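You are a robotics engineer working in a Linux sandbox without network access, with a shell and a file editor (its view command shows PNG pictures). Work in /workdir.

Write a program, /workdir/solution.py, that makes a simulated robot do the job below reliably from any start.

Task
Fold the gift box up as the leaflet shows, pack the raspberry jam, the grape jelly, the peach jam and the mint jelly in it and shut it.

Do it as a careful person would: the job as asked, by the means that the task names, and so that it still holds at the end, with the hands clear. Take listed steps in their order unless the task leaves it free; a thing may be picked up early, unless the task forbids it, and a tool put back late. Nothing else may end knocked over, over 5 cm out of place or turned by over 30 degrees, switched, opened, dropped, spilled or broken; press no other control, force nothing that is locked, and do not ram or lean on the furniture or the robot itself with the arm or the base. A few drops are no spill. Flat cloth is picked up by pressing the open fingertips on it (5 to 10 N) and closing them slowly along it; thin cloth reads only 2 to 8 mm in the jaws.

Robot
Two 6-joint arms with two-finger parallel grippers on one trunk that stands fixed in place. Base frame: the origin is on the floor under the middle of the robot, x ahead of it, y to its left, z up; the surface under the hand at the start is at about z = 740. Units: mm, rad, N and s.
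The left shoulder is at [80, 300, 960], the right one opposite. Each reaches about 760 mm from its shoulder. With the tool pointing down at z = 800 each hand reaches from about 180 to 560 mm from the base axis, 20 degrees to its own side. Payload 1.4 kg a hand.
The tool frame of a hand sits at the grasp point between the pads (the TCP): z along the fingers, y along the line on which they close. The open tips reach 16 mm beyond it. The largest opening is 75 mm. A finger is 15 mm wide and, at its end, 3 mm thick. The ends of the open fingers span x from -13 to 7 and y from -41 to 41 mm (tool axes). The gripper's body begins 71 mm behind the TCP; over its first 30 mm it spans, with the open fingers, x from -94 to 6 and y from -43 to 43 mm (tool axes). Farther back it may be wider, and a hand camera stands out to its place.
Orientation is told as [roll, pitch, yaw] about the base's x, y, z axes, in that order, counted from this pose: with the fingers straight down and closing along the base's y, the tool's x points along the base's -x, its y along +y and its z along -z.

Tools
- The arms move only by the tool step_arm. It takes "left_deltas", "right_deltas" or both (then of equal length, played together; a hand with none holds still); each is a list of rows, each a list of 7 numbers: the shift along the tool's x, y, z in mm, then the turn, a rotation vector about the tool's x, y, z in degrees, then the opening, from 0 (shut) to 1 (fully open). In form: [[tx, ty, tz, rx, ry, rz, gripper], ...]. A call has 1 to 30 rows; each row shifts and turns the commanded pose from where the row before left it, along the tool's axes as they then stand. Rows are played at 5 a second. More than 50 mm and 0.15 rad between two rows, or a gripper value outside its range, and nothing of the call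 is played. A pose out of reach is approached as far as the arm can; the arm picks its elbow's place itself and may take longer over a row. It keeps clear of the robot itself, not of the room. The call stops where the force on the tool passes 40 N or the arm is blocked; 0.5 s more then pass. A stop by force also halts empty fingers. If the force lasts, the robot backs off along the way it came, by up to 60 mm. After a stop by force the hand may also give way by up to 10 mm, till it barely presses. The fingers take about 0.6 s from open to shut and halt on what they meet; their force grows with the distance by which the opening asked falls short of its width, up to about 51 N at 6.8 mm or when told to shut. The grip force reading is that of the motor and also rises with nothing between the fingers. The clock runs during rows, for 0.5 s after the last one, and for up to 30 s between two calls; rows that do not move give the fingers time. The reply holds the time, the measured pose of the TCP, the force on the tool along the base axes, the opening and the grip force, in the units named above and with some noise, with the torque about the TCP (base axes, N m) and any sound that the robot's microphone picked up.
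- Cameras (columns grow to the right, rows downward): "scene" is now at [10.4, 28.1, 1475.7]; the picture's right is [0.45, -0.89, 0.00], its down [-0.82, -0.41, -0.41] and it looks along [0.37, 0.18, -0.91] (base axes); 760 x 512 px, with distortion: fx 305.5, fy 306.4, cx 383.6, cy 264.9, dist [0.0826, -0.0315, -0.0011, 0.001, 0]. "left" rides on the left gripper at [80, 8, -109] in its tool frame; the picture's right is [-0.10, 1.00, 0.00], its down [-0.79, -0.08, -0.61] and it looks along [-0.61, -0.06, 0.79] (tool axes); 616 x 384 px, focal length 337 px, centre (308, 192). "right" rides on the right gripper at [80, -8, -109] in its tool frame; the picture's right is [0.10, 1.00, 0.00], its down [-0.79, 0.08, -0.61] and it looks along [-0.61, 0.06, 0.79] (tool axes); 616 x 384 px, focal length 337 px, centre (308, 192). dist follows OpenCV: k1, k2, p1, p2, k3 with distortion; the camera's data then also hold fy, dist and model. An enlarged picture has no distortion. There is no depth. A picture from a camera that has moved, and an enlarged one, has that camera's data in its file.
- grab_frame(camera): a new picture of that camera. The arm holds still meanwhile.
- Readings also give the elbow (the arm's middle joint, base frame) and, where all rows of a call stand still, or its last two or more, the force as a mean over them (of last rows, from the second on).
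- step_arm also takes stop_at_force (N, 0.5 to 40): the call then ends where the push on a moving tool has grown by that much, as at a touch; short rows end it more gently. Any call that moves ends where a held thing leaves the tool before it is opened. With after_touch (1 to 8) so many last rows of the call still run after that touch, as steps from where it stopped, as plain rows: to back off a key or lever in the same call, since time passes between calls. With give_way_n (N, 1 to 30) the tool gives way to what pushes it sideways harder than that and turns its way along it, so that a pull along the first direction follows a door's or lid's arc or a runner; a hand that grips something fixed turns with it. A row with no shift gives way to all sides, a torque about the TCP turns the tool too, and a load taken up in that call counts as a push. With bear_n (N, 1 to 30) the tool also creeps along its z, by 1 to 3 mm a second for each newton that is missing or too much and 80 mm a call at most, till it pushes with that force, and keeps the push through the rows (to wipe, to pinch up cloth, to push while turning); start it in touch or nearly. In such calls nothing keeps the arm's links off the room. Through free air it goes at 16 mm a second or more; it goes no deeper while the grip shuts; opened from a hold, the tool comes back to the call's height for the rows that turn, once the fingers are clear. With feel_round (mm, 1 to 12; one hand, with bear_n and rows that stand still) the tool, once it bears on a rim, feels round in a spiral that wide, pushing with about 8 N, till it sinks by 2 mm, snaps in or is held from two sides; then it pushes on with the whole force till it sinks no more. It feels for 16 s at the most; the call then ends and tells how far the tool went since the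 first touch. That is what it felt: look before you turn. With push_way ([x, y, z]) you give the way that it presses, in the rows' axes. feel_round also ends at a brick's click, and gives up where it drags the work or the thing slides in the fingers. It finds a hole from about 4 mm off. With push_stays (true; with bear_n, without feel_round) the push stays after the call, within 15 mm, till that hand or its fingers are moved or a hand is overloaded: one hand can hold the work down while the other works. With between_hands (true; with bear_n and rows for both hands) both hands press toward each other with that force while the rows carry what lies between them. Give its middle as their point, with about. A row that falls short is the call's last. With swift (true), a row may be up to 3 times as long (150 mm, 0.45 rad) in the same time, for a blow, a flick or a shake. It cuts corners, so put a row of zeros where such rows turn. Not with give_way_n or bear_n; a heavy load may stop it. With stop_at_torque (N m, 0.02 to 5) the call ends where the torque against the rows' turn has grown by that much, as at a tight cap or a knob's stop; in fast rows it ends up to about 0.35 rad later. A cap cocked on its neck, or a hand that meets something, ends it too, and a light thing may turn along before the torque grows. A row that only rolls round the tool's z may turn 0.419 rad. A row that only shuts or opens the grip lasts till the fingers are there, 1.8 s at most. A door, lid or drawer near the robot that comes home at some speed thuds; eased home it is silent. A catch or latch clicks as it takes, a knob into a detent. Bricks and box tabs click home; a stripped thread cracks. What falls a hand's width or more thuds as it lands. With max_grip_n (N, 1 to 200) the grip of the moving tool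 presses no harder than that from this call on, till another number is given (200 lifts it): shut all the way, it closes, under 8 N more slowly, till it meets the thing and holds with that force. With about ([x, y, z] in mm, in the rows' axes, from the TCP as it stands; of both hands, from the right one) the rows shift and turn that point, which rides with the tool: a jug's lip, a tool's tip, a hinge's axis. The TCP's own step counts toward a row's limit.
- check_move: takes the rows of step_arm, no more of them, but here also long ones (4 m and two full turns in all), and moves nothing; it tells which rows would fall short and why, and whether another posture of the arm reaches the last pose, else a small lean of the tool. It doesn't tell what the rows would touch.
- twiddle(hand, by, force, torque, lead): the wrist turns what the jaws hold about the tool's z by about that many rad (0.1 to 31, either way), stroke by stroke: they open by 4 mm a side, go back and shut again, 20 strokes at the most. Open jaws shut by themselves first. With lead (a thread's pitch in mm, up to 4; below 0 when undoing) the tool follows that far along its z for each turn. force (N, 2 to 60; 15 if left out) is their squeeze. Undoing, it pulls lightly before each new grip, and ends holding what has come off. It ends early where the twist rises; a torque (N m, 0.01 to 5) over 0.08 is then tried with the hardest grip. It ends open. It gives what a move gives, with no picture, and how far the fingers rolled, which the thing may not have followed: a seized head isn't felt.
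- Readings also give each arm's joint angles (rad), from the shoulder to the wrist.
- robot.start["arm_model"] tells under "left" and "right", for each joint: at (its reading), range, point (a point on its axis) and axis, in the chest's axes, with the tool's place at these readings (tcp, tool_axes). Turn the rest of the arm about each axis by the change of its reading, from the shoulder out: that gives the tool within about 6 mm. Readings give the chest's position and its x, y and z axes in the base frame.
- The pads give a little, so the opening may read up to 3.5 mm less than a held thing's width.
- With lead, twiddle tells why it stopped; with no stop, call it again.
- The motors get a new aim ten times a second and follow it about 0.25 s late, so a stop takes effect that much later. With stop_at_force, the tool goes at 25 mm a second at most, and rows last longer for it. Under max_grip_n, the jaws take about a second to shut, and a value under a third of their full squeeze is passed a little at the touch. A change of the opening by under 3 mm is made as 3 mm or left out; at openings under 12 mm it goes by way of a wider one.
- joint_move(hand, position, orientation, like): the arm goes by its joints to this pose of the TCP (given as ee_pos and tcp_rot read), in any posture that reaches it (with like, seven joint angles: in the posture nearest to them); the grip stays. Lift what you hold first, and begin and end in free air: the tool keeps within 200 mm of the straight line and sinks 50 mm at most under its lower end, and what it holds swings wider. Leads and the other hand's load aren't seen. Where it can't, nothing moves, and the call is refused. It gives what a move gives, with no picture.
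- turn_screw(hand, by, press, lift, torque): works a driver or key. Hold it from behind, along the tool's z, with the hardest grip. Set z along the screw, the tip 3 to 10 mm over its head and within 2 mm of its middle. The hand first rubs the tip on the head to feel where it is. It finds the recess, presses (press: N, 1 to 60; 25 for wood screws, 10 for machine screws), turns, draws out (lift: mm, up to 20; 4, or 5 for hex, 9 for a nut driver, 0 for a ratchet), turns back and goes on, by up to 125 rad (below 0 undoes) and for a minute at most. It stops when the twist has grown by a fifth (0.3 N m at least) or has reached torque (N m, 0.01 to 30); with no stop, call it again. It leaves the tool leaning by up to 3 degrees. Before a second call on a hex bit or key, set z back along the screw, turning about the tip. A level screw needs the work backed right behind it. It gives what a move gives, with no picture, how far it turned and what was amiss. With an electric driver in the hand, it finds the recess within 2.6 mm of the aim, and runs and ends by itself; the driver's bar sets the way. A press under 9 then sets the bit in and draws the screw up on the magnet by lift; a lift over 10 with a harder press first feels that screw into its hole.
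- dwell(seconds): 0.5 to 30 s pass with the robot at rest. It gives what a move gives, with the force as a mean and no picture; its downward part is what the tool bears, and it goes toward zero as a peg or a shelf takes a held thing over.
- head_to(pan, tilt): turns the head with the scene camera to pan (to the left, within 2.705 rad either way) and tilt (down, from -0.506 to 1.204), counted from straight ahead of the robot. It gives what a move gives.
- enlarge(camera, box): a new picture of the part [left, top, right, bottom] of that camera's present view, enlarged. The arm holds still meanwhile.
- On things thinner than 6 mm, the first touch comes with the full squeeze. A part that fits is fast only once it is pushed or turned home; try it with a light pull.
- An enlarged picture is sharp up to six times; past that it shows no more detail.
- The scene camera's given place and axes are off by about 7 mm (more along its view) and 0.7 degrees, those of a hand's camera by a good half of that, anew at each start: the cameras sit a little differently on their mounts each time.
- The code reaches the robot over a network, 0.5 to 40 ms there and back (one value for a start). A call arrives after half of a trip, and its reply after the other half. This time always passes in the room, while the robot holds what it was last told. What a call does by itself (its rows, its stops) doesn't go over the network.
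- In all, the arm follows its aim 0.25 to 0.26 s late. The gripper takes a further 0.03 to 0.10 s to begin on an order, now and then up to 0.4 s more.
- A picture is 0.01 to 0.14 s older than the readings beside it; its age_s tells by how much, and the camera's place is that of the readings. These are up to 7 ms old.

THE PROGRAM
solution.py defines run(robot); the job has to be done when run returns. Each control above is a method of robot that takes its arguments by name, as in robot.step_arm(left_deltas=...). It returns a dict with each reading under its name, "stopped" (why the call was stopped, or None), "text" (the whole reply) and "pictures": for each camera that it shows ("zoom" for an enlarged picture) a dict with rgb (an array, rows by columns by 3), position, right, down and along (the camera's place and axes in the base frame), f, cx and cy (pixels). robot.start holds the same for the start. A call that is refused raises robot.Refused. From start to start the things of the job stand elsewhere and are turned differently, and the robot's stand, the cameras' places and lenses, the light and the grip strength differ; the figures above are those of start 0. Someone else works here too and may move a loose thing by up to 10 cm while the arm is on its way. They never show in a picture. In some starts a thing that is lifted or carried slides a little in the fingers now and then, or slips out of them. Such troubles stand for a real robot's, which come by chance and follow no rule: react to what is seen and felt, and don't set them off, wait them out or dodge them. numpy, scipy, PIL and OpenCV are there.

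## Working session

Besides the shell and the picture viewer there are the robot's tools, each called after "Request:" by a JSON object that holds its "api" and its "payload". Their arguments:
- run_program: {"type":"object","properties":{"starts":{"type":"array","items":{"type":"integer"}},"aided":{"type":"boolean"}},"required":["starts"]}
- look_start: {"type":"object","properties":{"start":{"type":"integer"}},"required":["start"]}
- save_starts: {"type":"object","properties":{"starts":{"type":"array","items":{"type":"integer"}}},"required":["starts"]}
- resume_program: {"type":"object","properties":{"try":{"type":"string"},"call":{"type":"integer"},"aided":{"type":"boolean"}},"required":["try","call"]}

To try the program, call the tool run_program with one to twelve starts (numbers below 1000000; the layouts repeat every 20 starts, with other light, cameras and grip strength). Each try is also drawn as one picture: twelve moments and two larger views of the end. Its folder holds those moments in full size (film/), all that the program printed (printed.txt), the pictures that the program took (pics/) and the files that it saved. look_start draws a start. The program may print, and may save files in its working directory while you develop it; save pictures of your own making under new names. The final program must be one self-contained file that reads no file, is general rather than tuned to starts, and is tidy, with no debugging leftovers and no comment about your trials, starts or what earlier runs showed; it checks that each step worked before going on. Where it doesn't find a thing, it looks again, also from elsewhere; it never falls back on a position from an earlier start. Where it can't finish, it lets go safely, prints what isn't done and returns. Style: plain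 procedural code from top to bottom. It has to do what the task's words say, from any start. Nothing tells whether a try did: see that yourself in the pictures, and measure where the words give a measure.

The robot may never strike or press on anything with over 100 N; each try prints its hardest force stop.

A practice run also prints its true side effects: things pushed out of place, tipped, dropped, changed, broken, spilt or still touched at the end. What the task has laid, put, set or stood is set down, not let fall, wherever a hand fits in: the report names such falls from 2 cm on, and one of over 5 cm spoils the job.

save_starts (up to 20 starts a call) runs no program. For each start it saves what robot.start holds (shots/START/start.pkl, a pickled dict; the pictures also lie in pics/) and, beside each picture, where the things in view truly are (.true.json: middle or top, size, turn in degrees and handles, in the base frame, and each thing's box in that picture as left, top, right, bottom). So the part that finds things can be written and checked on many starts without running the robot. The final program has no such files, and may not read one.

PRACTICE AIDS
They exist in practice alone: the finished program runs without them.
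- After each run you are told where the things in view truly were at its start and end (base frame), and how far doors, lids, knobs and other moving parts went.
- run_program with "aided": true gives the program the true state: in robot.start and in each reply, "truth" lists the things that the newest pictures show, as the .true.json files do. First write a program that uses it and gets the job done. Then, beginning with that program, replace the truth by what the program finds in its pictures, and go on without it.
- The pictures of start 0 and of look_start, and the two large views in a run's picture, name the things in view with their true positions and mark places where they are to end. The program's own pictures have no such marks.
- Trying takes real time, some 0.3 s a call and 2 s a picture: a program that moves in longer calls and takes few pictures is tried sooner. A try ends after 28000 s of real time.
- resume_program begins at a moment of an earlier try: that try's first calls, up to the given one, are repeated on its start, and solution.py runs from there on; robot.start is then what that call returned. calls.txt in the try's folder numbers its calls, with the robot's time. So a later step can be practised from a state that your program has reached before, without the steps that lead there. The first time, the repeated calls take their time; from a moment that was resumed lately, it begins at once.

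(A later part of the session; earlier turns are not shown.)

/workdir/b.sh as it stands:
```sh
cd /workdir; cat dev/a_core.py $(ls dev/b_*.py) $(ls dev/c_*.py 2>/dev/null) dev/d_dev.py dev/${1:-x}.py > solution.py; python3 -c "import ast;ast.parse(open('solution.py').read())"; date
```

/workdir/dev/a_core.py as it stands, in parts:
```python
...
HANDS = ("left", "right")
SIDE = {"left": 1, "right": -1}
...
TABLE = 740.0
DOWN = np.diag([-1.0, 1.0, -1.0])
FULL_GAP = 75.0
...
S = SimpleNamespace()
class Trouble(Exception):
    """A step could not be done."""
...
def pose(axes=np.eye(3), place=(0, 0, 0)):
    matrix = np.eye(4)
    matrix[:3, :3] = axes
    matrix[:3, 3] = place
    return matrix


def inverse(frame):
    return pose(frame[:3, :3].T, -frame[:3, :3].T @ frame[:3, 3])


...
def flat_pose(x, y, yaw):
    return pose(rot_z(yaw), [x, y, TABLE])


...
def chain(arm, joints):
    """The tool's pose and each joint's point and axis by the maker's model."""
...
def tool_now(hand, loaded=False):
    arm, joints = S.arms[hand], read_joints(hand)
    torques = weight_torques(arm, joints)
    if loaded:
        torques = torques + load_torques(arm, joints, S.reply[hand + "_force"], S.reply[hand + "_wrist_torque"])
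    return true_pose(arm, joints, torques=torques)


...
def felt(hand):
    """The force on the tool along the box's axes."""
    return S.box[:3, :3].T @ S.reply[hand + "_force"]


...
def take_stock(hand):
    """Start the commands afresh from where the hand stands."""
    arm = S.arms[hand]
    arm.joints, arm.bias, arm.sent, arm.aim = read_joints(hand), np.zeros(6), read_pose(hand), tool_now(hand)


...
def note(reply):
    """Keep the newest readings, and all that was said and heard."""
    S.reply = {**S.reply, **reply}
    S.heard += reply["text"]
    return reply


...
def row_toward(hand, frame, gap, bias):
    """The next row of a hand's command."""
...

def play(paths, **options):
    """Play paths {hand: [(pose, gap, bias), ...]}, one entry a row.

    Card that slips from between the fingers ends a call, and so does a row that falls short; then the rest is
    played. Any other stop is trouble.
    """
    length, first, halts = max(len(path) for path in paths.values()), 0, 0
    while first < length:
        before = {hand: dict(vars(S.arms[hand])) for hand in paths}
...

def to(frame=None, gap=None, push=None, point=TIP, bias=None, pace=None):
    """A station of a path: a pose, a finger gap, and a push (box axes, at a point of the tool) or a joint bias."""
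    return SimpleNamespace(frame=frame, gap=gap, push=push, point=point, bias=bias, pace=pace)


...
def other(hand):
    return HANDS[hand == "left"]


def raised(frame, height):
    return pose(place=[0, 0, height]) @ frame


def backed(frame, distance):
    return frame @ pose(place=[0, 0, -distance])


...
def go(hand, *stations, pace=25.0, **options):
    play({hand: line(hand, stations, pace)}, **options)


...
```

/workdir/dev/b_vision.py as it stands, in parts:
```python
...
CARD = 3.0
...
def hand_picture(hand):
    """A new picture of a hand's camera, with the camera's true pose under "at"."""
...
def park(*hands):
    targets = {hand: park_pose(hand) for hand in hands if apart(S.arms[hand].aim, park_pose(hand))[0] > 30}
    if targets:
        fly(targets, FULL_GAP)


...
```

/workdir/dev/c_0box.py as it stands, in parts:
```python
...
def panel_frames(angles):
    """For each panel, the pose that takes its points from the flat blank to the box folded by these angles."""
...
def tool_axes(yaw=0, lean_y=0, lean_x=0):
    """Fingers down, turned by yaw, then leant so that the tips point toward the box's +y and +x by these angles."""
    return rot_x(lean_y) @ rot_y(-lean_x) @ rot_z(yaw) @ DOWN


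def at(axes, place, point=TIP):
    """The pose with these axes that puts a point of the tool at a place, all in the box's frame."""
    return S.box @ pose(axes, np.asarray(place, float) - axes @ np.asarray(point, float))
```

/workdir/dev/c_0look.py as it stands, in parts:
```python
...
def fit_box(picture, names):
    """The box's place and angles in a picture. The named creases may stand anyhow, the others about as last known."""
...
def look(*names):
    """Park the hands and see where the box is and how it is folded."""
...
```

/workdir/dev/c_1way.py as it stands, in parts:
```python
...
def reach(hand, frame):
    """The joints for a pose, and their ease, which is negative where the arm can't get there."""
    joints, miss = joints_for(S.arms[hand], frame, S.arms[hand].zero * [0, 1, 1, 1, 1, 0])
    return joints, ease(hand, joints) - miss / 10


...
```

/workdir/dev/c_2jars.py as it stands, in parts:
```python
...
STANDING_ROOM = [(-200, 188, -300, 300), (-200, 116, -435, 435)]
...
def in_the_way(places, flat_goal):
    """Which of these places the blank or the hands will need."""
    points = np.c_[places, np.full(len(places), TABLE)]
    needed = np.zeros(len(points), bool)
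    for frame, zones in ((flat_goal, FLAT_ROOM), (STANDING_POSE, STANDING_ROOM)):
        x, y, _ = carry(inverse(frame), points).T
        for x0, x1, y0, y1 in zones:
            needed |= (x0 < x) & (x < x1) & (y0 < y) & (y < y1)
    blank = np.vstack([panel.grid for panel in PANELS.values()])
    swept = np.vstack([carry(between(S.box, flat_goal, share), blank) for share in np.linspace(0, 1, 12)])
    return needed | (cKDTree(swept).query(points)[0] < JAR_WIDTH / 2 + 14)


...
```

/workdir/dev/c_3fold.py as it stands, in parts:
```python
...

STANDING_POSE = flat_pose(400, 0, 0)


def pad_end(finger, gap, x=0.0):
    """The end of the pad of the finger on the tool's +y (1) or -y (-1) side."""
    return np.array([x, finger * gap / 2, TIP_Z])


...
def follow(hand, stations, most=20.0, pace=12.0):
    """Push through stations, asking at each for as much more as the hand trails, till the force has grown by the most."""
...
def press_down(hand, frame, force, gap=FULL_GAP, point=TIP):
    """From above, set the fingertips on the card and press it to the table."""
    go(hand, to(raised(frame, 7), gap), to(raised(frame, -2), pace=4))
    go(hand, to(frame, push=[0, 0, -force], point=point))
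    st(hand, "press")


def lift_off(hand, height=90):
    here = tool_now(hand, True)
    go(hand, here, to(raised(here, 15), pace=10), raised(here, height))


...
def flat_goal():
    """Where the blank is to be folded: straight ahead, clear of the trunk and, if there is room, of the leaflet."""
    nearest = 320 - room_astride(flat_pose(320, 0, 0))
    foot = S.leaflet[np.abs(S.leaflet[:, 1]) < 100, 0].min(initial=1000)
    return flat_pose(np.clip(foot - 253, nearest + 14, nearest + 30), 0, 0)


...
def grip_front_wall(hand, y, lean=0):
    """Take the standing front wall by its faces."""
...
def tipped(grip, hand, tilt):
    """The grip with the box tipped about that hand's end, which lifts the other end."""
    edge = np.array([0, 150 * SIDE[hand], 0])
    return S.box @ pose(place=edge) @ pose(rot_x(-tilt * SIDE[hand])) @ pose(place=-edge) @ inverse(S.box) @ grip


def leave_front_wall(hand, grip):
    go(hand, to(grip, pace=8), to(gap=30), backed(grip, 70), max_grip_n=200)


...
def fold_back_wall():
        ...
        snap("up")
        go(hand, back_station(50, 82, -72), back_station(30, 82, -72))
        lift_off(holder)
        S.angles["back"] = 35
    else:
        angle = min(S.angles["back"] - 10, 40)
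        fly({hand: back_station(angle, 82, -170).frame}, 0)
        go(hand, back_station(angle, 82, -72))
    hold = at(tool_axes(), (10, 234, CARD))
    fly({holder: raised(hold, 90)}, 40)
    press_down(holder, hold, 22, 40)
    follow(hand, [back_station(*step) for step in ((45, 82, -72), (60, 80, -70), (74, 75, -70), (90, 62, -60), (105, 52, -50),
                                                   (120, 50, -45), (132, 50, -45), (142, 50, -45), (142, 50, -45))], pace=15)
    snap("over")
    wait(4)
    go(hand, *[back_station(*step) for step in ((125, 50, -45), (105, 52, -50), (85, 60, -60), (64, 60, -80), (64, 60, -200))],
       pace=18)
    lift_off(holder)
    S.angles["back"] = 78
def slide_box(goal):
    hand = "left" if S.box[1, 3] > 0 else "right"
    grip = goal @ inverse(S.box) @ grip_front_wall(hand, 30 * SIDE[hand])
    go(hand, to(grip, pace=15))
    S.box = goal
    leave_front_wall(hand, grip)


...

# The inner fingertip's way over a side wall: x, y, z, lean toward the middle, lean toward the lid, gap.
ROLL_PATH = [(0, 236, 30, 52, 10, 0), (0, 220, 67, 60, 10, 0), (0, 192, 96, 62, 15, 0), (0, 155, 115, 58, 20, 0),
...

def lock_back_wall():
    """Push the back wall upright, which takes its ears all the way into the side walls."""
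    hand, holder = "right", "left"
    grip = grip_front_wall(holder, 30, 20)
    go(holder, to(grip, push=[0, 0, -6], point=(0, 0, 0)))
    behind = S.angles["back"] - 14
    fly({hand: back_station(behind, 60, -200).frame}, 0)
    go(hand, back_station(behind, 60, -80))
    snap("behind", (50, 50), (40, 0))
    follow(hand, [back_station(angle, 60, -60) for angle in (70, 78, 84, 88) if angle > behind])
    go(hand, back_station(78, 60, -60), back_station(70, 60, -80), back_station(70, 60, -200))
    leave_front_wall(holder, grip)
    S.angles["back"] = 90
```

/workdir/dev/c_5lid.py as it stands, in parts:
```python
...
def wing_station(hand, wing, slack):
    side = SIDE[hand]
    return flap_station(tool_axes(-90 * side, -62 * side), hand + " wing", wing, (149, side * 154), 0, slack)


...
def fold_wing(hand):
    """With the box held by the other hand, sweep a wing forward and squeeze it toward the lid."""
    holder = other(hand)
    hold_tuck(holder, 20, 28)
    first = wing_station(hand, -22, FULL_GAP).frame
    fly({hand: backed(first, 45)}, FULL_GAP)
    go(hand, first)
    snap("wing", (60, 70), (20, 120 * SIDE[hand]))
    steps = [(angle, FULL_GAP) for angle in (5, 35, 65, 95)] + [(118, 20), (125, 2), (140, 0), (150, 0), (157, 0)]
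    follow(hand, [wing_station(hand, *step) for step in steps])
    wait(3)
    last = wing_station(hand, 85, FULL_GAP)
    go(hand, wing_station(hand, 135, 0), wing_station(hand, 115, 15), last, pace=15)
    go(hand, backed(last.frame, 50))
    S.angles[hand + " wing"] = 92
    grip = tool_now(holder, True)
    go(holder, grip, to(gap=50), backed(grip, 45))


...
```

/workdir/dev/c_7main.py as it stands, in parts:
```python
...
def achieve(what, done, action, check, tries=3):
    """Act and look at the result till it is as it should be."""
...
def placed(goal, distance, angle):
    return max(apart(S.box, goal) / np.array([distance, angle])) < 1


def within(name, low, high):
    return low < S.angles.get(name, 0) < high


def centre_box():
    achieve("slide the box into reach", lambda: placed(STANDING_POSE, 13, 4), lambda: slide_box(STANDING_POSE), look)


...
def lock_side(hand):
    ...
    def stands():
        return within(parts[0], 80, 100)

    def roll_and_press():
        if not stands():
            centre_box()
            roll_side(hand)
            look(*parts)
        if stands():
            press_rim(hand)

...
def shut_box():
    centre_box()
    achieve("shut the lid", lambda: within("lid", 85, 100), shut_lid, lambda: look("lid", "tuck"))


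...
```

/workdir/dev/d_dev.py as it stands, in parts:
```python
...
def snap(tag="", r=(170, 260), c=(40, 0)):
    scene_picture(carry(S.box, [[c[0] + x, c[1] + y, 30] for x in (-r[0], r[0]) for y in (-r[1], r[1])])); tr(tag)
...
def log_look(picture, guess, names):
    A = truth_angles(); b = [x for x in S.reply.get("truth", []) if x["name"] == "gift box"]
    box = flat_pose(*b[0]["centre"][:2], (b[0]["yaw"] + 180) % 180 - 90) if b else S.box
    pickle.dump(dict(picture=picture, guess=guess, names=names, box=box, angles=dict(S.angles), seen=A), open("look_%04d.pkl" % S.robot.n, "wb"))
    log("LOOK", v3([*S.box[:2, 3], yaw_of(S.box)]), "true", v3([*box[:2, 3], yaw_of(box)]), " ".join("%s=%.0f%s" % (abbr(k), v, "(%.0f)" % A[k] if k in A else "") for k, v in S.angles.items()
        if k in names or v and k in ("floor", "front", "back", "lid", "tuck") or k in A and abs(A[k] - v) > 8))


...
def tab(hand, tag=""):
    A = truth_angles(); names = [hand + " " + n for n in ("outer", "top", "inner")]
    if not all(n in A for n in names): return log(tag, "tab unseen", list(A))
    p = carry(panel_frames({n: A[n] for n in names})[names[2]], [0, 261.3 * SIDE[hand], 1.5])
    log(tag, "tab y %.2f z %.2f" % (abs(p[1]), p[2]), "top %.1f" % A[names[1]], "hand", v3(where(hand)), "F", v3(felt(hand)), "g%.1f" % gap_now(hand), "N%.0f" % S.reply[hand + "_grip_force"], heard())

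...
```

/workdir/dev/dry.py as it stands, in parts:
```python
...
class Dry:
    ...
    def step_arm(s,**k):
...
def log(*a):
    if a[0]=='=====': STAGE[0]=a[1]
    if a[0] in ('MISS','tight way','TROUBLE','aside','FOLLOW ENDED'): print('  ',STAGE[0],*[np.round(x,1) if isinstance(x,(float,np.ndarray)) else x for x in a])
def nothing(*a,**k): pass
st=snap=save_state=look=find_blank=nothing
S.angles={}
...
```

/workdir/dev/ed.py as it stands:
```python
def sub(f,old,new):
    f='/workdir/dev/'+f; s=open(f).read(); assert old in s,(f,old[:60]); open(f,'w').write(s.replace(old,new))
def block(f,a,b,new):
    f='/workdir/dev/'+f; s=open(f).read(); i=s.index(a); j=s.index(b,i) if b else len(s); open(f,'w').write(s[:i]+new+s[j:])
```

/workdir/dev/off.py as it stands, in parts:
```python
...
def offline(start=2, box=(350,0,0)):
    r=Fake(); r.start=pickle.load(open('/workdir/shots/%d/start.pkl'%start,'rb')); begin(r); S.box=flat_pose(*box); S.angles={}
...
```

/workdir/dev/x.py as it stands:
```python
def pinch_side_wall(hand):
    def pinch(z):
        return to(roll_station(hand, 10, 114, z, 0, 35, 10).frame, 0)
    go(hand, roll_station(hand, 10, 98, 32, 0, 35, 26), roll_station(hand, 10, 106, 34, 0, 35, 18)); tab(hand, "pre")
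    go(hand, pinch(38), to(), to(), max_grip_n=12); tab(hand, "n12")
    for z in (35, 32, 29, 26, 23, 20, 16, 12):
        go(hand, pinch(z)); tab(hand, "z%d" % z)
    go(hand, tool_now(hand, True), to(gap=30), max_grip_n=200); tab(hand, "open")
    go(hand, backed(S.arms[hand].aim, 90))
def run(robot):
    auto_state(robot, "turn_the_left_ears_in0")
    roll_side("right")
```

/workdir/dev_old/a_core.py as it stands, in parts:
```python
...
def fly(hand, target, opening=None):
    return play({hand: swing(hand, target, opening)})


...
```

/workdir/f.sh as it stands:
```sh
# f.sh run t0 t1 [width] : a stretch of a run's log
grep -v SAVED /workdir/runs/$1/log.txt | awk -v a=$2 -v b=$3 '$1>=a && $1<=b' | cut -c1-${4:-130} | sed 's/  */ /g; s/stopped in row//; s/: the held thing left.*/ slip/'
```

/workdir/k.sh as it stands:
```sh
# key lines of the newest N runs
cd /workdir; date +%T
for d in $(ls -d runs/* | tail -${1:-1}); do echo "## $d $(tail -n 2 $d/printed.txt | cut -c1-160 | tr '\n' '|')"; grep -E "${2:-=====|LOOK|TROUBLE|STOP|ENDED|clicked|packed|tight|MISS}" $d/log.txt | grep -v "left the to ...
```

Request:
{"api": "resume_program", "payload": {"try": "047_start12", "call": 322, "aided": true}}

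```text
start 12: the program ran to its end; ended at 510 s after 35 calls; force stops 1, the hardest at 46 N; side effects: none; picture: runs/054_start12/film.png
truly, at the start (base frame, mm): gift box middle [359.0, 212.0, 741.0], turned -83.0 degrees; raspberry jam middle [262.0, 463.0, 761.0], turned 79.0 degrees; gift box inside top [363.0, 213.0, 743.0], turned -83.0 degrees; grape jelly middle [626.0, 254.0, 761.0], turned -155.0 degrees; peach jam middle [593.0, -242.0, 761.0], turned -5.0 degrees; mint jelly middle [486.0, -149.0, 761.0], turned 168.0 degrees; gift box left front ear middle [270.0, 339.0, 741.0], turned to -0.0 degrees (shut 90.0, open 0.0); gift box left outer wall middle [339.0, 367.0, 741.0], turned to -0.0 degrees (shut 90.0, open 0.0); gift box front wall middle [285.0, 203.0, 741.0], turned to -0.0 degrees (shut 90.0, open 0.0); gift box left wall top middle [334.0, 402.0, 741.0], turned to -0.0 degrees (shut 90.0, open 0.0); gift box left back ear middle [413.0, 358.0, 741.0], turned to 0.0 degrees (shut 90.0, open 0.0); gift box back wall middle [432.0, 221.0, 741.0], turned to -0.0 degrees (shut 90.0, open 0.0); gift box left inner wall middle [330.0, 437.0, 741.0], turned to -0.0 degrees (shut 90.0, open 0.0); gift box left lid wing middle [485.0, 364.0, 741.0], turned to 0.0 degrees (shut 90.0, open 0.0); gift box lid middle [504.0, 231.0, 741.0], turned to -0.0 degrees (shut 90.0, open 0.0); gift box right front ear middle [305.0, 66.0, 741.0], turned to -0.0 degrees (shut 90.0, open 0.0)
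truly, at the end (base frame, mm): gift box middle [410.0, -8.0, 741.0], turned -90.0 degrees; gift box inside top [414.0, -8.0, 743.0], turned -90.0 degrees; grape jelly middle [546.0, 398.0, 761.0], turned -155.0 degrees; peach jam middle [532.0, -325.0, 761.0], turned -5.0 degrees; mint jelly middle [623.0, -333.0, 761.0], turned 168.0 degrees; gift box right wall top middle [411.0, -128.0, 807.0], turned to 86.2 degrees (shut 90.0, open 0.0); gift box right front ear middle [386.0, -128.0, 772.0], turned to 89.3 degrees (shut 90.0, open 0.0); gift box front wall middle [368.0, -8.0, 774.0], turned to 89.2 degrees (shut 90.0, open 0.0); gift box right inner wall middle [411.0, -124.0, 775.0], turned to 93.2 degrees (shut 90.0, open 0.0); gift box right outer wall middle [411.0, -131.0, 774.0], turned to 89.6 degrees (shut 90.0, open 0.0); gift box left front ear middle [386.0, 114.0, 772.0], turned to 84.1 degrees (shut 90.0, open 0.0); gift box right back ear middle [451.0, -128.0, 777.0], turned to 89.1 degrees (shut 90.0, open 0.0); gift box left back ear middle [450.0, 114.0, 777.0], turned to 84.3 degrees (shut 90.0, open 0.0); gift box right lid wing middle [501.0, -143.0, 833.0], turned to 1.2 degrees (shut 90.0, open 0.0); gift box back wall middle [467.0, -8.0, 770.0], turned to 61.5 degrees (shut 90.0, open 0.0); gift box lid middle [502.0, -8.0, 834.0], turned to 0.3 degrees (shut 90.0, open 0.0)
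truly, parts that move: gift box left front ear turns from 90 (shut) to 0 (open) degrees: -0 at the start, -1 to 146.7 on the way, 84.1 at the end; gift box left outer wall turns from 90 (shut) to 0 (open) degrees: -0 at the start, -0 to 3.5 on the way, 0.8 at the end; gift box front wall turns from 90 (shut) to 0 (open) degrees: -0 at the start, -0 to 129.7 on the way, 89.2 at the end; gift box left wall top turns from 90 (shut) to 0 (open) degrees: -0 at the start, -0.3 to 2.4 on the way, -0.3 at the end; gift box left back ear turns from 90 (shut) to 0 (open) degrees: 0 at the start, -3 to 147.5 on the way, 84.3 at the end; gift box back wall turns from 90 (shut) to 0 (open) degrees: -0 at the start, -0 to 78.3 on the way, 61.5 at the end; gift box left inner wall turns from 90 (shut) to 0 (open) degrees: -0 at the start, -0 to 1.2 on the way, 0.3 at the end; gift box left lid wing turns from 90 (shut) to 0 (open) degrees: 0 at the start, -23.2 to 1.3 on the way, -8.6 at the end
```

```bash
cd /workdir; sh k.sh 2 "tab " 130
```

```text
20:35:22
## runs/053_start16 
 439.4 pre tab y 104.36 z 3.08 top 78.7 hand 8,-116,31 F -1,0,-2 g17.7 N0 
 440.6 n12 tab y 117.05 z 2.69 top 69.4 hand 8,-118,36 F 3,1,-4 g8.8 N19 
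 441.3 z35 tab y 116.94 z 2.71 top 69.2 hand 9,-118,35 F 1,2,0 g8.8 N20 
 442.1 z32 tab y 117.06 z 2.73 top 69.1 hand 8,-119,33 F -4,0,8 g8.8 N20 
 442.8 z29 tab y 117.05 z 2.69 top 69.4 hand 10,-119,33 F -5,0,11 g8.8 N20 
 443.5 z26 tab y 116.96 z 2.04 top 75.2 hand 12,-119,32 F -8,-1,17 g8.8 N21 
 444.2 z23 tab y 117.06 z 1.48 top 80.1 hand 15,-118,31 F -9,-2,19 g9.2 N21 heard: click
 445.0 z20 tab y 117.05 z 1.41 top 80.6 hand 17,-118,29 F -9,-2,21 g9.2 N21 
 445.9 z16 tab y 117.03 z 1.28 top 81.7 hand 17,-118,24 F -10,-2,20 g9.2 N21 
 446.7 z12 tab y 117.14 z 1.19 top 82.5 hand 19,-118,22 F -9,-2,20 g9.2 N21 
 448.0 open tab y 115.75 z 1.26 top 82.4 hand 21,-119,22 F -1,0,1 g29.9 N0 
## runs/054_start12 
 498.1 pre tab y 105.19 z 3.03 top 77.5 hand 7,-118,29 F 1,1,-4 g18.3 N2 
 499.2 n12 tab y 117.02 z 2.60 top 70.2 hand 7,-124,32 F -1,1,-4 g9.0 N21 
 500.0 z35 tab y 117.01 z 2.58 top 70.4 hand 8,-124,31 F 0,1,-2 g9.0 N20 
 500.7 z32 tab y 117.00 z 2.55 top 70.8 hand 10,-122,30 F 0,1,-1 g9.0 N20 
 501.5 z29 tab y 116.99 z 2.52 top 71.0 hand 10,-121,29 F 0,1,0 g9.0 N20 
 502.2 z26 tab y 116.98 z 2.51 top 71.1 hand 10,-121,27 F -2,0,4 g9.0 N20 
 503.0 z23 tab y 117.08 z 2.46 top 71.6 hand 11,-121,26 F -6,-1,13 g9.0 N20 
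 503.7 z20 tab y 117.02 z 2.27 top 73.3 hand 17,-120,26 F -8,-1,18 g9.0 N20 
 504.4 z16 tab y 117.04 z 1.37 top 81.2 hand 21,-119,25 F -9,-1,22 g9.0 N21 heard: click
 505.2 z12 tab y 117.09 z 0.76 top 86.4 hand 25,-118,24 F -11,-1,25 g9.4 N21 
 506.8 open tab y 115.82 z 0.81 top 86.2 hand 28,-120,25 F 0,0,1 g29.6 N0 
```

```bash
cd /workdir; sh f.sh 047_start2 315 380 130 | grep -v " f [lr] " ; t=$(grep "bend the left wing 0" runs/047_start2/log.txt | awk '{print $1}'); sh f.sh 047_start2 $t 715 120
```

```text
 316.9 press r 8,0,3 e 2,0,0 F 0,1,15 g75 RBE=84 
 320.5 STOP  5 (right hand): the force on the tool passed its limit at 40 N (the readings are from after the
 320.5 TROUBLE  5 (right hand): the force on the tool passed its limit at 40 N (the readings are from after the stop
 332.0 LOOK 399,0,1 true 399,-3,1 front=70 back=60 LFE=1(1) LBE=8(-1)
 332.0 ===== turn the left ears in 1
 339.8 press r 5,-1,2 e 5,1,1 F -2,-1,23 g75 LFE=1 
 343.3 ear TRUTH ([400.0, -4.0, 741.0], -89.0, 0) 
 359.5 ear TRUTH ([400.0, -4.0, 741.0], -89.0, 0) LFE=85
 378.4 LOOK 400,-1,1 true 400,-4,1 front=67 back=56 LFE=86(85) LBE=86(88)
 378.4 ===== lock the right side wall 0
 601.0 LOOK 404,1,1 true 403,-3,1 front=90 back=88 LT=83(94) LI=97(86) RT=83(92) RI=97(87)
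 601.0 packed {'r': '6,77', 'p': '9,-14', 'g': '9,34', 'm': '13,-67'}
 601.0 jars {}
 601.0 ===== bend the left wing 0
 609.4 tuck held r 42,-19,183 e -1,-1,2 F 3,0,11 g2 lid=1 
 613.5 wing TRUTH ([403.0, -3.0, 741.0], -89.0, 0) 
 614.5 f l 42,153,108 e -3,1,1 F 2,0,1 g75 
 615.4 f l 20,147,109 e -1,0,0 F 2,0,-1 g75 
 616.3 f l 5,132,109 e -1,0,0 F 2,1,-1 g75 
 617.3 f l 0,110,109 e -1,0,0 F 1,1,-1 g75 
 618.2 f l 3,94,108 e 1,0,1 F -1,1,-2 g59 
 618.9 f l 8,89,109 e -2,0,0 F 3,1,-1 g38 
 620.1 f l 12,81,110 e 1,0,-1 F -1,-1,-1 g30 LW=-12 
 621.4 f l 19,76,110 e 0,0,-1 F 0,-1,1 g24 
 622.1 f l 23,75,108 e 1,-1,1 F -1,1,1 g20 
 633.4 LOOK 404,1,1 true 403,-3,1 front=90 back=90 LW=0(-12) LT=83(94) LI=97(86) RT=83(92) RI=97(87)
 633.4 ===== bend the left wing 1
 641.7 tuck held r 39,-19,184 e 3,-1,1 F -2,-2,10 g2 
 645.8 wing TRUTH ([402.0, -6.0, 741.0], -89.0, 0) back=91 LW=-33 lid=-2
 646.8 f l 60,151,117 e -21,3,-8 F 9,15,18 g74 LW=-30 
 647.7 f l -14,145,104 e 32,2,5 F -1,0,0 g75 LW=1 lid=0 tuck=-2 
 648.8 f l 3,134,106 e 1,-3,3 F 0,0,0 g75 
 649.8 f l 1,108,109 e -2,2,0 F 2,0,-1 g75 
 650.7 f l 3,93,108 e 1,1,1 F 1,1,0 g60 
 651.9 f l 7,89,109 e -1,0,0 F 1,-1,0 g38 
 653.1 f l 13,81,111 e 0,0,-2 F 0,1,0 g30 
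 653.9 f l 17,77,108 e 2,0,1 F -1,0,1 g24 
 654.7 f l 24,74,108 e 0,0,1 F -2,-1,1 g20 
 665.7 LOOK 395,-14,1 true 394,-17,1 front=90 back=90 LW=5(1) LT=83(94) RT=83(92) RI=97(87)
 665.7 ===== bend the left wing 2
 674.5 tuck held r 40,-20,184 e 2,0,1 F -1,-1,9 g2 tuck=-0 
 678.7 wing TRUTH ([394.0, -17.0, 741.0], -89.0, 0) 
 679.6 f l 42,154,109 e -2,0,0 F 2,-1,0 g75 LW=7 
 680.6 f l 26,149,109 e -7,-2,0 F 4,2,0 g75 LW=30 
 681.5 f l 2,134,108 e 2,-3,1 F 2,1,0 g75 LW=69 
 682.4 f l -3,110,108 e 3,0,1 F 1,1,0 g75 LW=102 
 683.4 f l 2,92,111 e 1,1,-2 F 2,1,-1 g60 LW=126 
 684.6 f l 6,89,109 e 0,0,0 F 0,1,-1 g38 LW=134 
 685.3 f l 11,81,109 e 3,-1,0 F -2,2,0 g30 LW=146 
 686.5 f l 19,77,108 e 1,0,1 F -1,1,0 g24 LW=157 
 687.8 f l 24,73,110 e 0,1,-1 F 0,1,0 g20 LW=163 
 699.9 LOOK 395,-13,1 true 394,-17,1 front=90 back=91 LW=96(95) LT=83(94) RT=83(92) RI=97(87)
 699.9 ===== slide the box into reach 0
 708.4 grip r -44,-29,16 e 3,-1,0 F 0,0,2 g2 
 714.9 LOOK 398,-5,0 true 397,-8,0 front=90 back=89 LT=83(94) LI=97(86) RT=83(92) RI=97(87)
 714.9 ===== bend the right wing 0
```

```bash
cd /workdir; grep -h "holder" runs/047_*/log.txt | head; grep -hE "press [lr]" runs/047_*/log.txt | cut -c1-70| sed 's/  */ /g'; awk '$2>=310 && $2<=324' runs/047_start2/calls.txt;  grep -A3 " 316.9" runs/047_start2/log.txt | cut -c1-250
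```

```text
 317.8 press l 8,-8,2 e 2,-2,1 F -4,3,27 g74 back=2 
 333.5 press l 11,234,3 e -1,0,0 F 2,0,21 g39 LO=-0 LT=-0 lid=2 
 379.5 press l 9,2,5 e 1,-2,-2 F -2,0,23 g75 back=74 
 428.2 press r 13,3,4 e -3,-3,-1 F -2,0,18 g74 RBE=82 
 262.5 press l 16,-14,5 e -6,4,-2 F -2,-3,22 g75 back=3 lid=2 
 278.0 press l 11,235,3 e -1,-1,0 F 2,0,24 g40 LO=-0 LT=-0 lid=2 
 322.1 press l 11,-2,6 e -1,2,-3 F -1,-2,21 g75 back=72 
 370.4 press r 7,3,5 e 3,-3,-2 F -1,2,19 g75 RBE=82 
 212.5 press l 11,-11,5 e -1,1,-2 F -2,-2,22 g75 back=2 
 227.4 press l 11,235,3 e -1,-1,0 F 2,1,25 g40 LO=-0 LT=-0 lid=2 
 270.9 press l 12,0,5 e -2,0,-2 F -1,-1,20 g75 back=73 
 316.9 press r 8,0,3 e 2,0,0 F 0,1,15 g75 RBE=84 
 339.8 press r 5,-1,2 e 5,1,1 F -2,-1,23 g75 LFE=1 
224 314.0 s step_arm
225 315.9 s step_arm
226 316.9 s step_arm
227 318.8 s step_arm
228 320.5 s step_arm
229 321.2 s step_arm
230 322.2 s step_arm
231 323.9 s step_arm
 316.9 press r 8,0,3 e 2,0,0 F 0,1,15 g75 RBE=84 
 320.5 STOP stopped in row 5 (right hand): the force on the tool passed its limit at 40 N (the readings are from after the
 320.5 TROUBLE stopped in row 5 (right hand): the force on the tool passed its limit at 40 N (the readings are from after the stop); th
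 332.0 LOOK 399,0,1 true 399,-3,1 front=70 back=60 LFE=1(1) LBE=8(-1)
```

```bash
cd /workdir; cat > /tmp/e.py <<'EOF'
exec(open('/workdir/dev/ed.py').read())
block('a_core.py','def play(paths','def to(frame','''def send(paths, options):
    """Send one call's rows. Returns why it ended early, or None."""
    before = {hand: dict(vars(S.arms[hand])) for hand in paths}
    try:
        rows = {hand + "_deltas": [row_toward(hand, *entry) for entry in path] for hand, path in paths.items()}
        reply = note(S.robot.step_arm(**rows, **options))
    except (Trouble, S.robot.Refused) as reason:
        for hand in paths:
            vars(S.arms[hand]).update(before[hand])
        raise Trouble(str(reason))
    short = re.search(r"\\w+ hand out of reach.*", reply["text"])
    return reply["stopped"] or (short and short.group())


def play(paths, **options):
    """Play paths {hand: [(pose, gap, bias), ...]}, one entry a row.

    A call also ends where card slips from between the fingers, where a row falls short, and where a hand that only
    holds the box down is overloaded; then the rest is played. Any other stop is trouble.
    """
    length, first, halts = max(len(path) for path in paths.values()), 0, 0
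    paths = {hand: path + path[-1:] * (length - len(path)) for hand, path in paths.items()}
    while first < length:
        halt = send({hand: path[first:first + 30] for hand, path in paths.items()}, options)
        if not halt:
            first += 30
            continue
        log("STOP", halt[:200 if "reach" in halt else 110])
        for hand in paths:
            take_stock(hand)
        halts += 1
        row = re.search(r"row (\\d+)", halt)
        holders = [hand for hand in HANDS if hand not in paths and "(" + hand + " hand)" in halt]
        slipped = "left the tool" in halt and not any(S.arms[hand].load for hand in paths)
        if not row or halts > 3 or not (slipped or holders or "out of reach" in halt):
            raise Trouble(halt)
        for hand in holders:
            hold = (S.arms[hand].aim, S.arms[hand].gap, 0.7 * S.arms[hand].bias)
            take_stock(hand)
            play({hand: [hold] * 2})
        first += int(row.group(1)) - ("out of reach" not in halt)


''')
sub('c_3fold.py','''    hold = at(tool_axes(), (10, 234, CARD))
    fly({holder: raised(hold, 90)}, 40)
    press_down(holder, hold, 22, 40)''','''    hold = at(tool_axes(0, -15), (10, 238, CARD))
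    fly({holder: raised(hold, 90)}, 0)
    press_down(holder, hold, 20, 0)''')
block('c_3fold.py','# The inner fingertip','def lock_back_wall','''# The inner fingertip's way over a side wall: x, y, z, lean toward the middle, lean toward the lid, gap. It begins
# either under the flat flap or round one that was rolled before.
ROLL_FLAT = [(0, 236, 30, 52, 10, 0), (0, 220, 67, 60, 10, 0), (0, 192, 96, 62, 15, 0), (0, 155, 115, 58, 20, 0),
             (0, 122, 119, 50, 30, 66), (10, 92, 111, 38, 35, 68)]
ROLL_AGAIN = [(0, 160, 84, 50, 25, 72), (0, 138, 90, 50, 25, 72), (5, 114, 97, 48, 30, 72), (10, 86, 97, 38, 35, 70)]
ROLL_DOWN = [(12, 74, 92, 28, 35, 68), (12, 68, 70, 18, 35, 64), (12, 70, 55, 15, 35, 59), (12, 75, 41, 12, 35, 53),
             (12, 84, 27, 8, 35, 43), (12, 93, 18, 3, 35, 33)]


def roll_station(hand, x, y, z, lean_y, lean_x, gap):
    side = SIDE[hand]
    point = pad_end(-side, gap)
    return to(at(tool_axes(0, -side * lean_y, lean_x), (x, side * y, z), point), gap, point=point)


def pinch_side_wall(hand):
    """Pinch the rolled wall and draw its inner half down till the tab clicks into the slot in the floor."""
    def pinch(z, force):
        return to(roll_station(hand, 8, 114, z, 0, 35, 10).frame, 0, [0, 0, -force])

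    go(hand, roll_station(hand, 10, 98, 32, 0, 35, 26), roll_station(hand, 8, 106, 36, 0, 35, 18))
    go(hand, pinch(38, 0), to(), to(), max_grip_n=12)
    for step in ((34, 8), (32, 15), (29, 20), (25, 22), (21, 24), (17, 25)):
        go(hand, pinch(*step))
        tab(hand, "drag")  # dev
        if "click" in S.heard or felt(hand)[2] > 32:
            break
    go(hand, tool_now(hand, True), to(gap=30), max_grip_n=200)
    go(hand, backed(S.arms[hand].aim, 90))


def press_rim(hand):
    """Press on top of a rolled wall, which sends its tab all the way home."""
    spot = at(tool_axes(-90 * SIDE[hand]), (0, 117 * SIDE[hand], 68))
    fly({hand: raised(spot, 45)}, 24)
    go(hand, raised(spot, 9), to(spot, pace=4))
    for force in (14, 21):
        go(hand, to(spot, push=[0, 0, -force]))
        tab(hand, "rim")  # dev
        if "click" in S.heard:
            break
    lift_off(hand, 50)


def roll_side(hand):
    """The other hand holds the box by its front wall; this one raises the side flap and rolls it over the ears.

    To let this hand under a flap that lies flat, the other one tips the box.
    """
    side, holder = SIDE[hand], other(hand)
    flat = S.angles.get(hand + " outer", 0) < 30
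    axes = tool_axes(0, -side * 52, 10)
    if flat:
        fly({hand: at(axes, (0, side * 285, 60))}, 0)
    else:
        fly({hand: roll_station(hand, 0, 200, 130, 50, 25, 72).frame}, 72)
    grip = grip_front_wall(holder, -side * 40, 15)
    if flat:
        go(holder, to(tipped(grip, holder, 6), pace=6))
        go(hand, at(axes, (0, side * 280, 5)), to(at(axes, (0, side * 240, 4)), pace=10))
        snap("under", (60, 90), (0, side * 160))
        go(holder, to(grip, pace=6))
    grip = S.box @ panel_frames({"front": 90 - S.angles["front"]})["front"] @ inverse(S.box) @ grip
    go(holder, to(grip, pace=6), to(grip, push=[0, 0, -6], point=(0, 0, 0)))
    st(holder, "hold")
    S.heard = ""
    follow(hand, [roll_station(hand, *step) for step in (ROLL_FLAT if flat else ROLL_AGAIN) + ROLL_DOWN], most=30)
    pinch_side_wall(hand)
    leave_front_wall(holder, grip)
    S.angles.update({"front": 90, hand + " outer": 90, hand + " top": 83, hand + " inner": 97})


''')
sub('c_7main.py','''        if not stands():
            centre_box()''','''        if not stands() or "click" not in S.heard:
            centre_box()''')
sub('c_5lid.py','wing_station(hand, -22, FULL_GAP)','wing_station(hand, -40, FULL_GAP)')
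sub('c_5lid.py','for angle in (5, 35, 65, 95)]','for angle in (-10, 15, 40, 68, 95)]')
open('/workdir/dev/c_5lid.py','a').write('''

def look_at_lid():
    """From above, a lid that is ajar looks much like a shut one, so a hand's camera looks from the side too."""
    expected = {name: S.angles.get(name, 0) for name in ("lid", "tuck")}
    look(*expected)
    fly({"left": at(tool_axes(-90, -25), (10, 250, 55))}, FULL_GAP)
    S.angles.update(expected)
    picture = hand_picture("left")
    guess = (S.box, dict(S.angles))  # dev
    seen = fit_box(picture, tuple(expected))[1]
    S.angles.update({name: seen[name] for name in expected})
    log_look(picture, guess, tuple(expected))  # dev
    park("left")
''')
sub('c_7main.py','''lambda: within("lid", 85, 100), shut_lid, lambda: look("lid", "tuck"))''','''lambda: within("lid", 84, 130) and within("tuck", 78, 130), shut_lid, look_at_lid)''')
EOF
python3 /tmp/e.py; echo 'def run(robot): begin(Counted(robot)); work_through(STEPS)' > dev/x.py; sh b.sh
sed -i 's/^st=snap=save_state=look=find_blank=nothing/st=snap=save_state=look=find_blank=tab=look_at_lid=nothing/' dev/dry.py
for s in 14 11 0 18; do python3 dev/dry.py $s 2>&1 | tail -8 | cut -c1-400; done
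```

```text
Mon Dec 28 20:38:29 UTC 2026
   stand the jars aside aside g 468,369 530,370 True
   stand the jars aside aside p 262,-307 370,-450 True
   stand the jars aside aside r 377,286 480,450 True
   stand the jars aside aside m 375,-251 530,-380 True
The box is folded, packed and shut.
start 14 sim 544.1999999999997 calls 356 cpu 9
stand the jars aside 0.07/46/127; raise the front wall 0.07/93/127; turn the right ears in 0.00/63/127; turn the left ears in 0.00/60/127; lock the right side wall 0.01/128/127; lock the left side wall 0.01/147/127; bend the left wing 0.07/74/127; bend the right wing 0.06/98/127; bend the tuck flap -0.03/180/127
   stand the jars aside aside p 276,-370 340,-450 True
   stand the jars aside aside g 523,241 530,320 True
   stand the jars aside aside m 447,-240 500,-450 True
   stand the jars aside aside r 389,228 500,450 True
The box is folded, packed and shut.
start 11 sim 544.3999999999996 calls 356 cpu 9
raise the back wall 0.18/-6/127; turn the right ears in 0.00/24/127; turn the left ears in 0.00/76/127; lock the right side wall 0.01/73/127; lock the left side wall 0.01/164/127; bend the left wing 0.06/110/127; bend the right wing 0.06/70/127; bend the tuck flap -0.03/181/127
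   stand the jars aside aside r 622,278 620,370 True
   stand the jars aside aside p 578,-81 530,-320 True
   stand the jars aside aside m 484,-122 620,-330 True
The box is folded, packed and shut.
start 0 sim 534.0999999999999 calls 347 cpu 10
turn the right ears in 0.00/226/127; turn the left ears in 0.00/182/127; lock the right side wall 0.01/292/127; lock the left side wall 0.01/253/127; bend the left wing 0.06/215/127; bend the right wing 0.06/227/127; bend the tuck flap -0.03/300/127
   stand the jars aside aside g 511,353 530,350 True
   stand the jars aside aside r 387,352 460,450 True
   stand the jars aside aside m 365,-235 530,-320 True
   stand the jars aside aside p 490,-99 620,-330 True
The box is folded, packed and shut.
start 18 sim 543.5999999999998 calls 354 cpu 9
 0.13/968/103; turn the right ears in 0.00/84/127; turn the left ears in 0.00/89/127; lock the right side wall 0.01/166/127; lock the left side wall 0.01/180/127; bend the left wing 0.07/128/127; bend the right wing 0.07/124/127; bend the tuck flap -0.03/217/127
```

```bash
cd /workdir; cat > /tmp/e.py <<'EOF'
exec(open('/workdir/dev/ed.py').read())
sub('c_3fold.py','''STANDING_POSE = flat_pose(400, 0, 0)


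''','''def standing_goal():
    """Where the box is to stand once it has walls: between the arms, by their own reckoning."""
    spot = pose(DOWN, [400, 0, TABLE + 50])
    x, y, _ = 2 * spot[:3, 3] - np.mean([chain(S.arms[hand], reach(hand, spot)[0])[0][:3, 3] for hand in HANDS], axis=0)
    return flat_pose(x, y, 0)


''')
sub('c_3fold.py','nearest + 30), 0, 0)','nearest + 30), standing_goal()[1, 3], 0)')
sub('c_2jars.py','(STANDING_POSE, STANDING_ROOM)','(standing_goal(), STANDING_ROOM)')
sub('c_7main.py','''    achieve("slide the box into reach", lambda: placed(STANDING_POSE, 13, 4), lambda: slide_box(STANDING_POSE), look)''','''    goal = standing_goal()
    achieve("slide the box into reach", lambda: placed(goal, 13, 4), lambda: slide_box(goal), look)''')
EOF
python3 /tmp/e.py; grep -n STANDING_POSE dev/[a-d]_*.py; cat > /tmp/t.py <<'EOF'
exec(open('/workdir/dev/off.py').read())
offline(14,(0,0,0))
for r in (11,12,14,16,18,2):
    vars(S).update(pickle.load(open('/workdir/runs/047_start%d/cal.pkl'%r,'rb'))); print(r,standing_goal()[:2,3],flat_goal()[:2,3])
EOF
python3 /tmp/t.py; sh b.sh; python3 dev/dry.py 11 | tail -3 | cut -c1-300
```

```text
11 [408.2 -10.2] [328.7 -10.2]
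12 [400.1  13.2] [335.9  13.2]
14 [396.3   3.6] [311.6   3.6]
16 [396.6   3.1] [335.7   3.1]
18 [417.3  -4.7] [354.   -4.7]
2 [401.1  -1.2] [338.1  -1.2]
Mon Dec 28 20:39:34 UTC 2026
The box is folded, packed and shut.
start 11 sim 543.5999999999997 calls 356 cpu 9
raise the back wall 0.18/-6/127; turn the right ears in -0.01/28/127; turn the left ears in -0.01/79/127; lock the right side wall -0.01/76/127; lock the left side wall -0.01/167/127; bend the left wing 0.07/114/127; bend the right wing 0.07/74/127; bend the tuck flap -0.04/185/127
```

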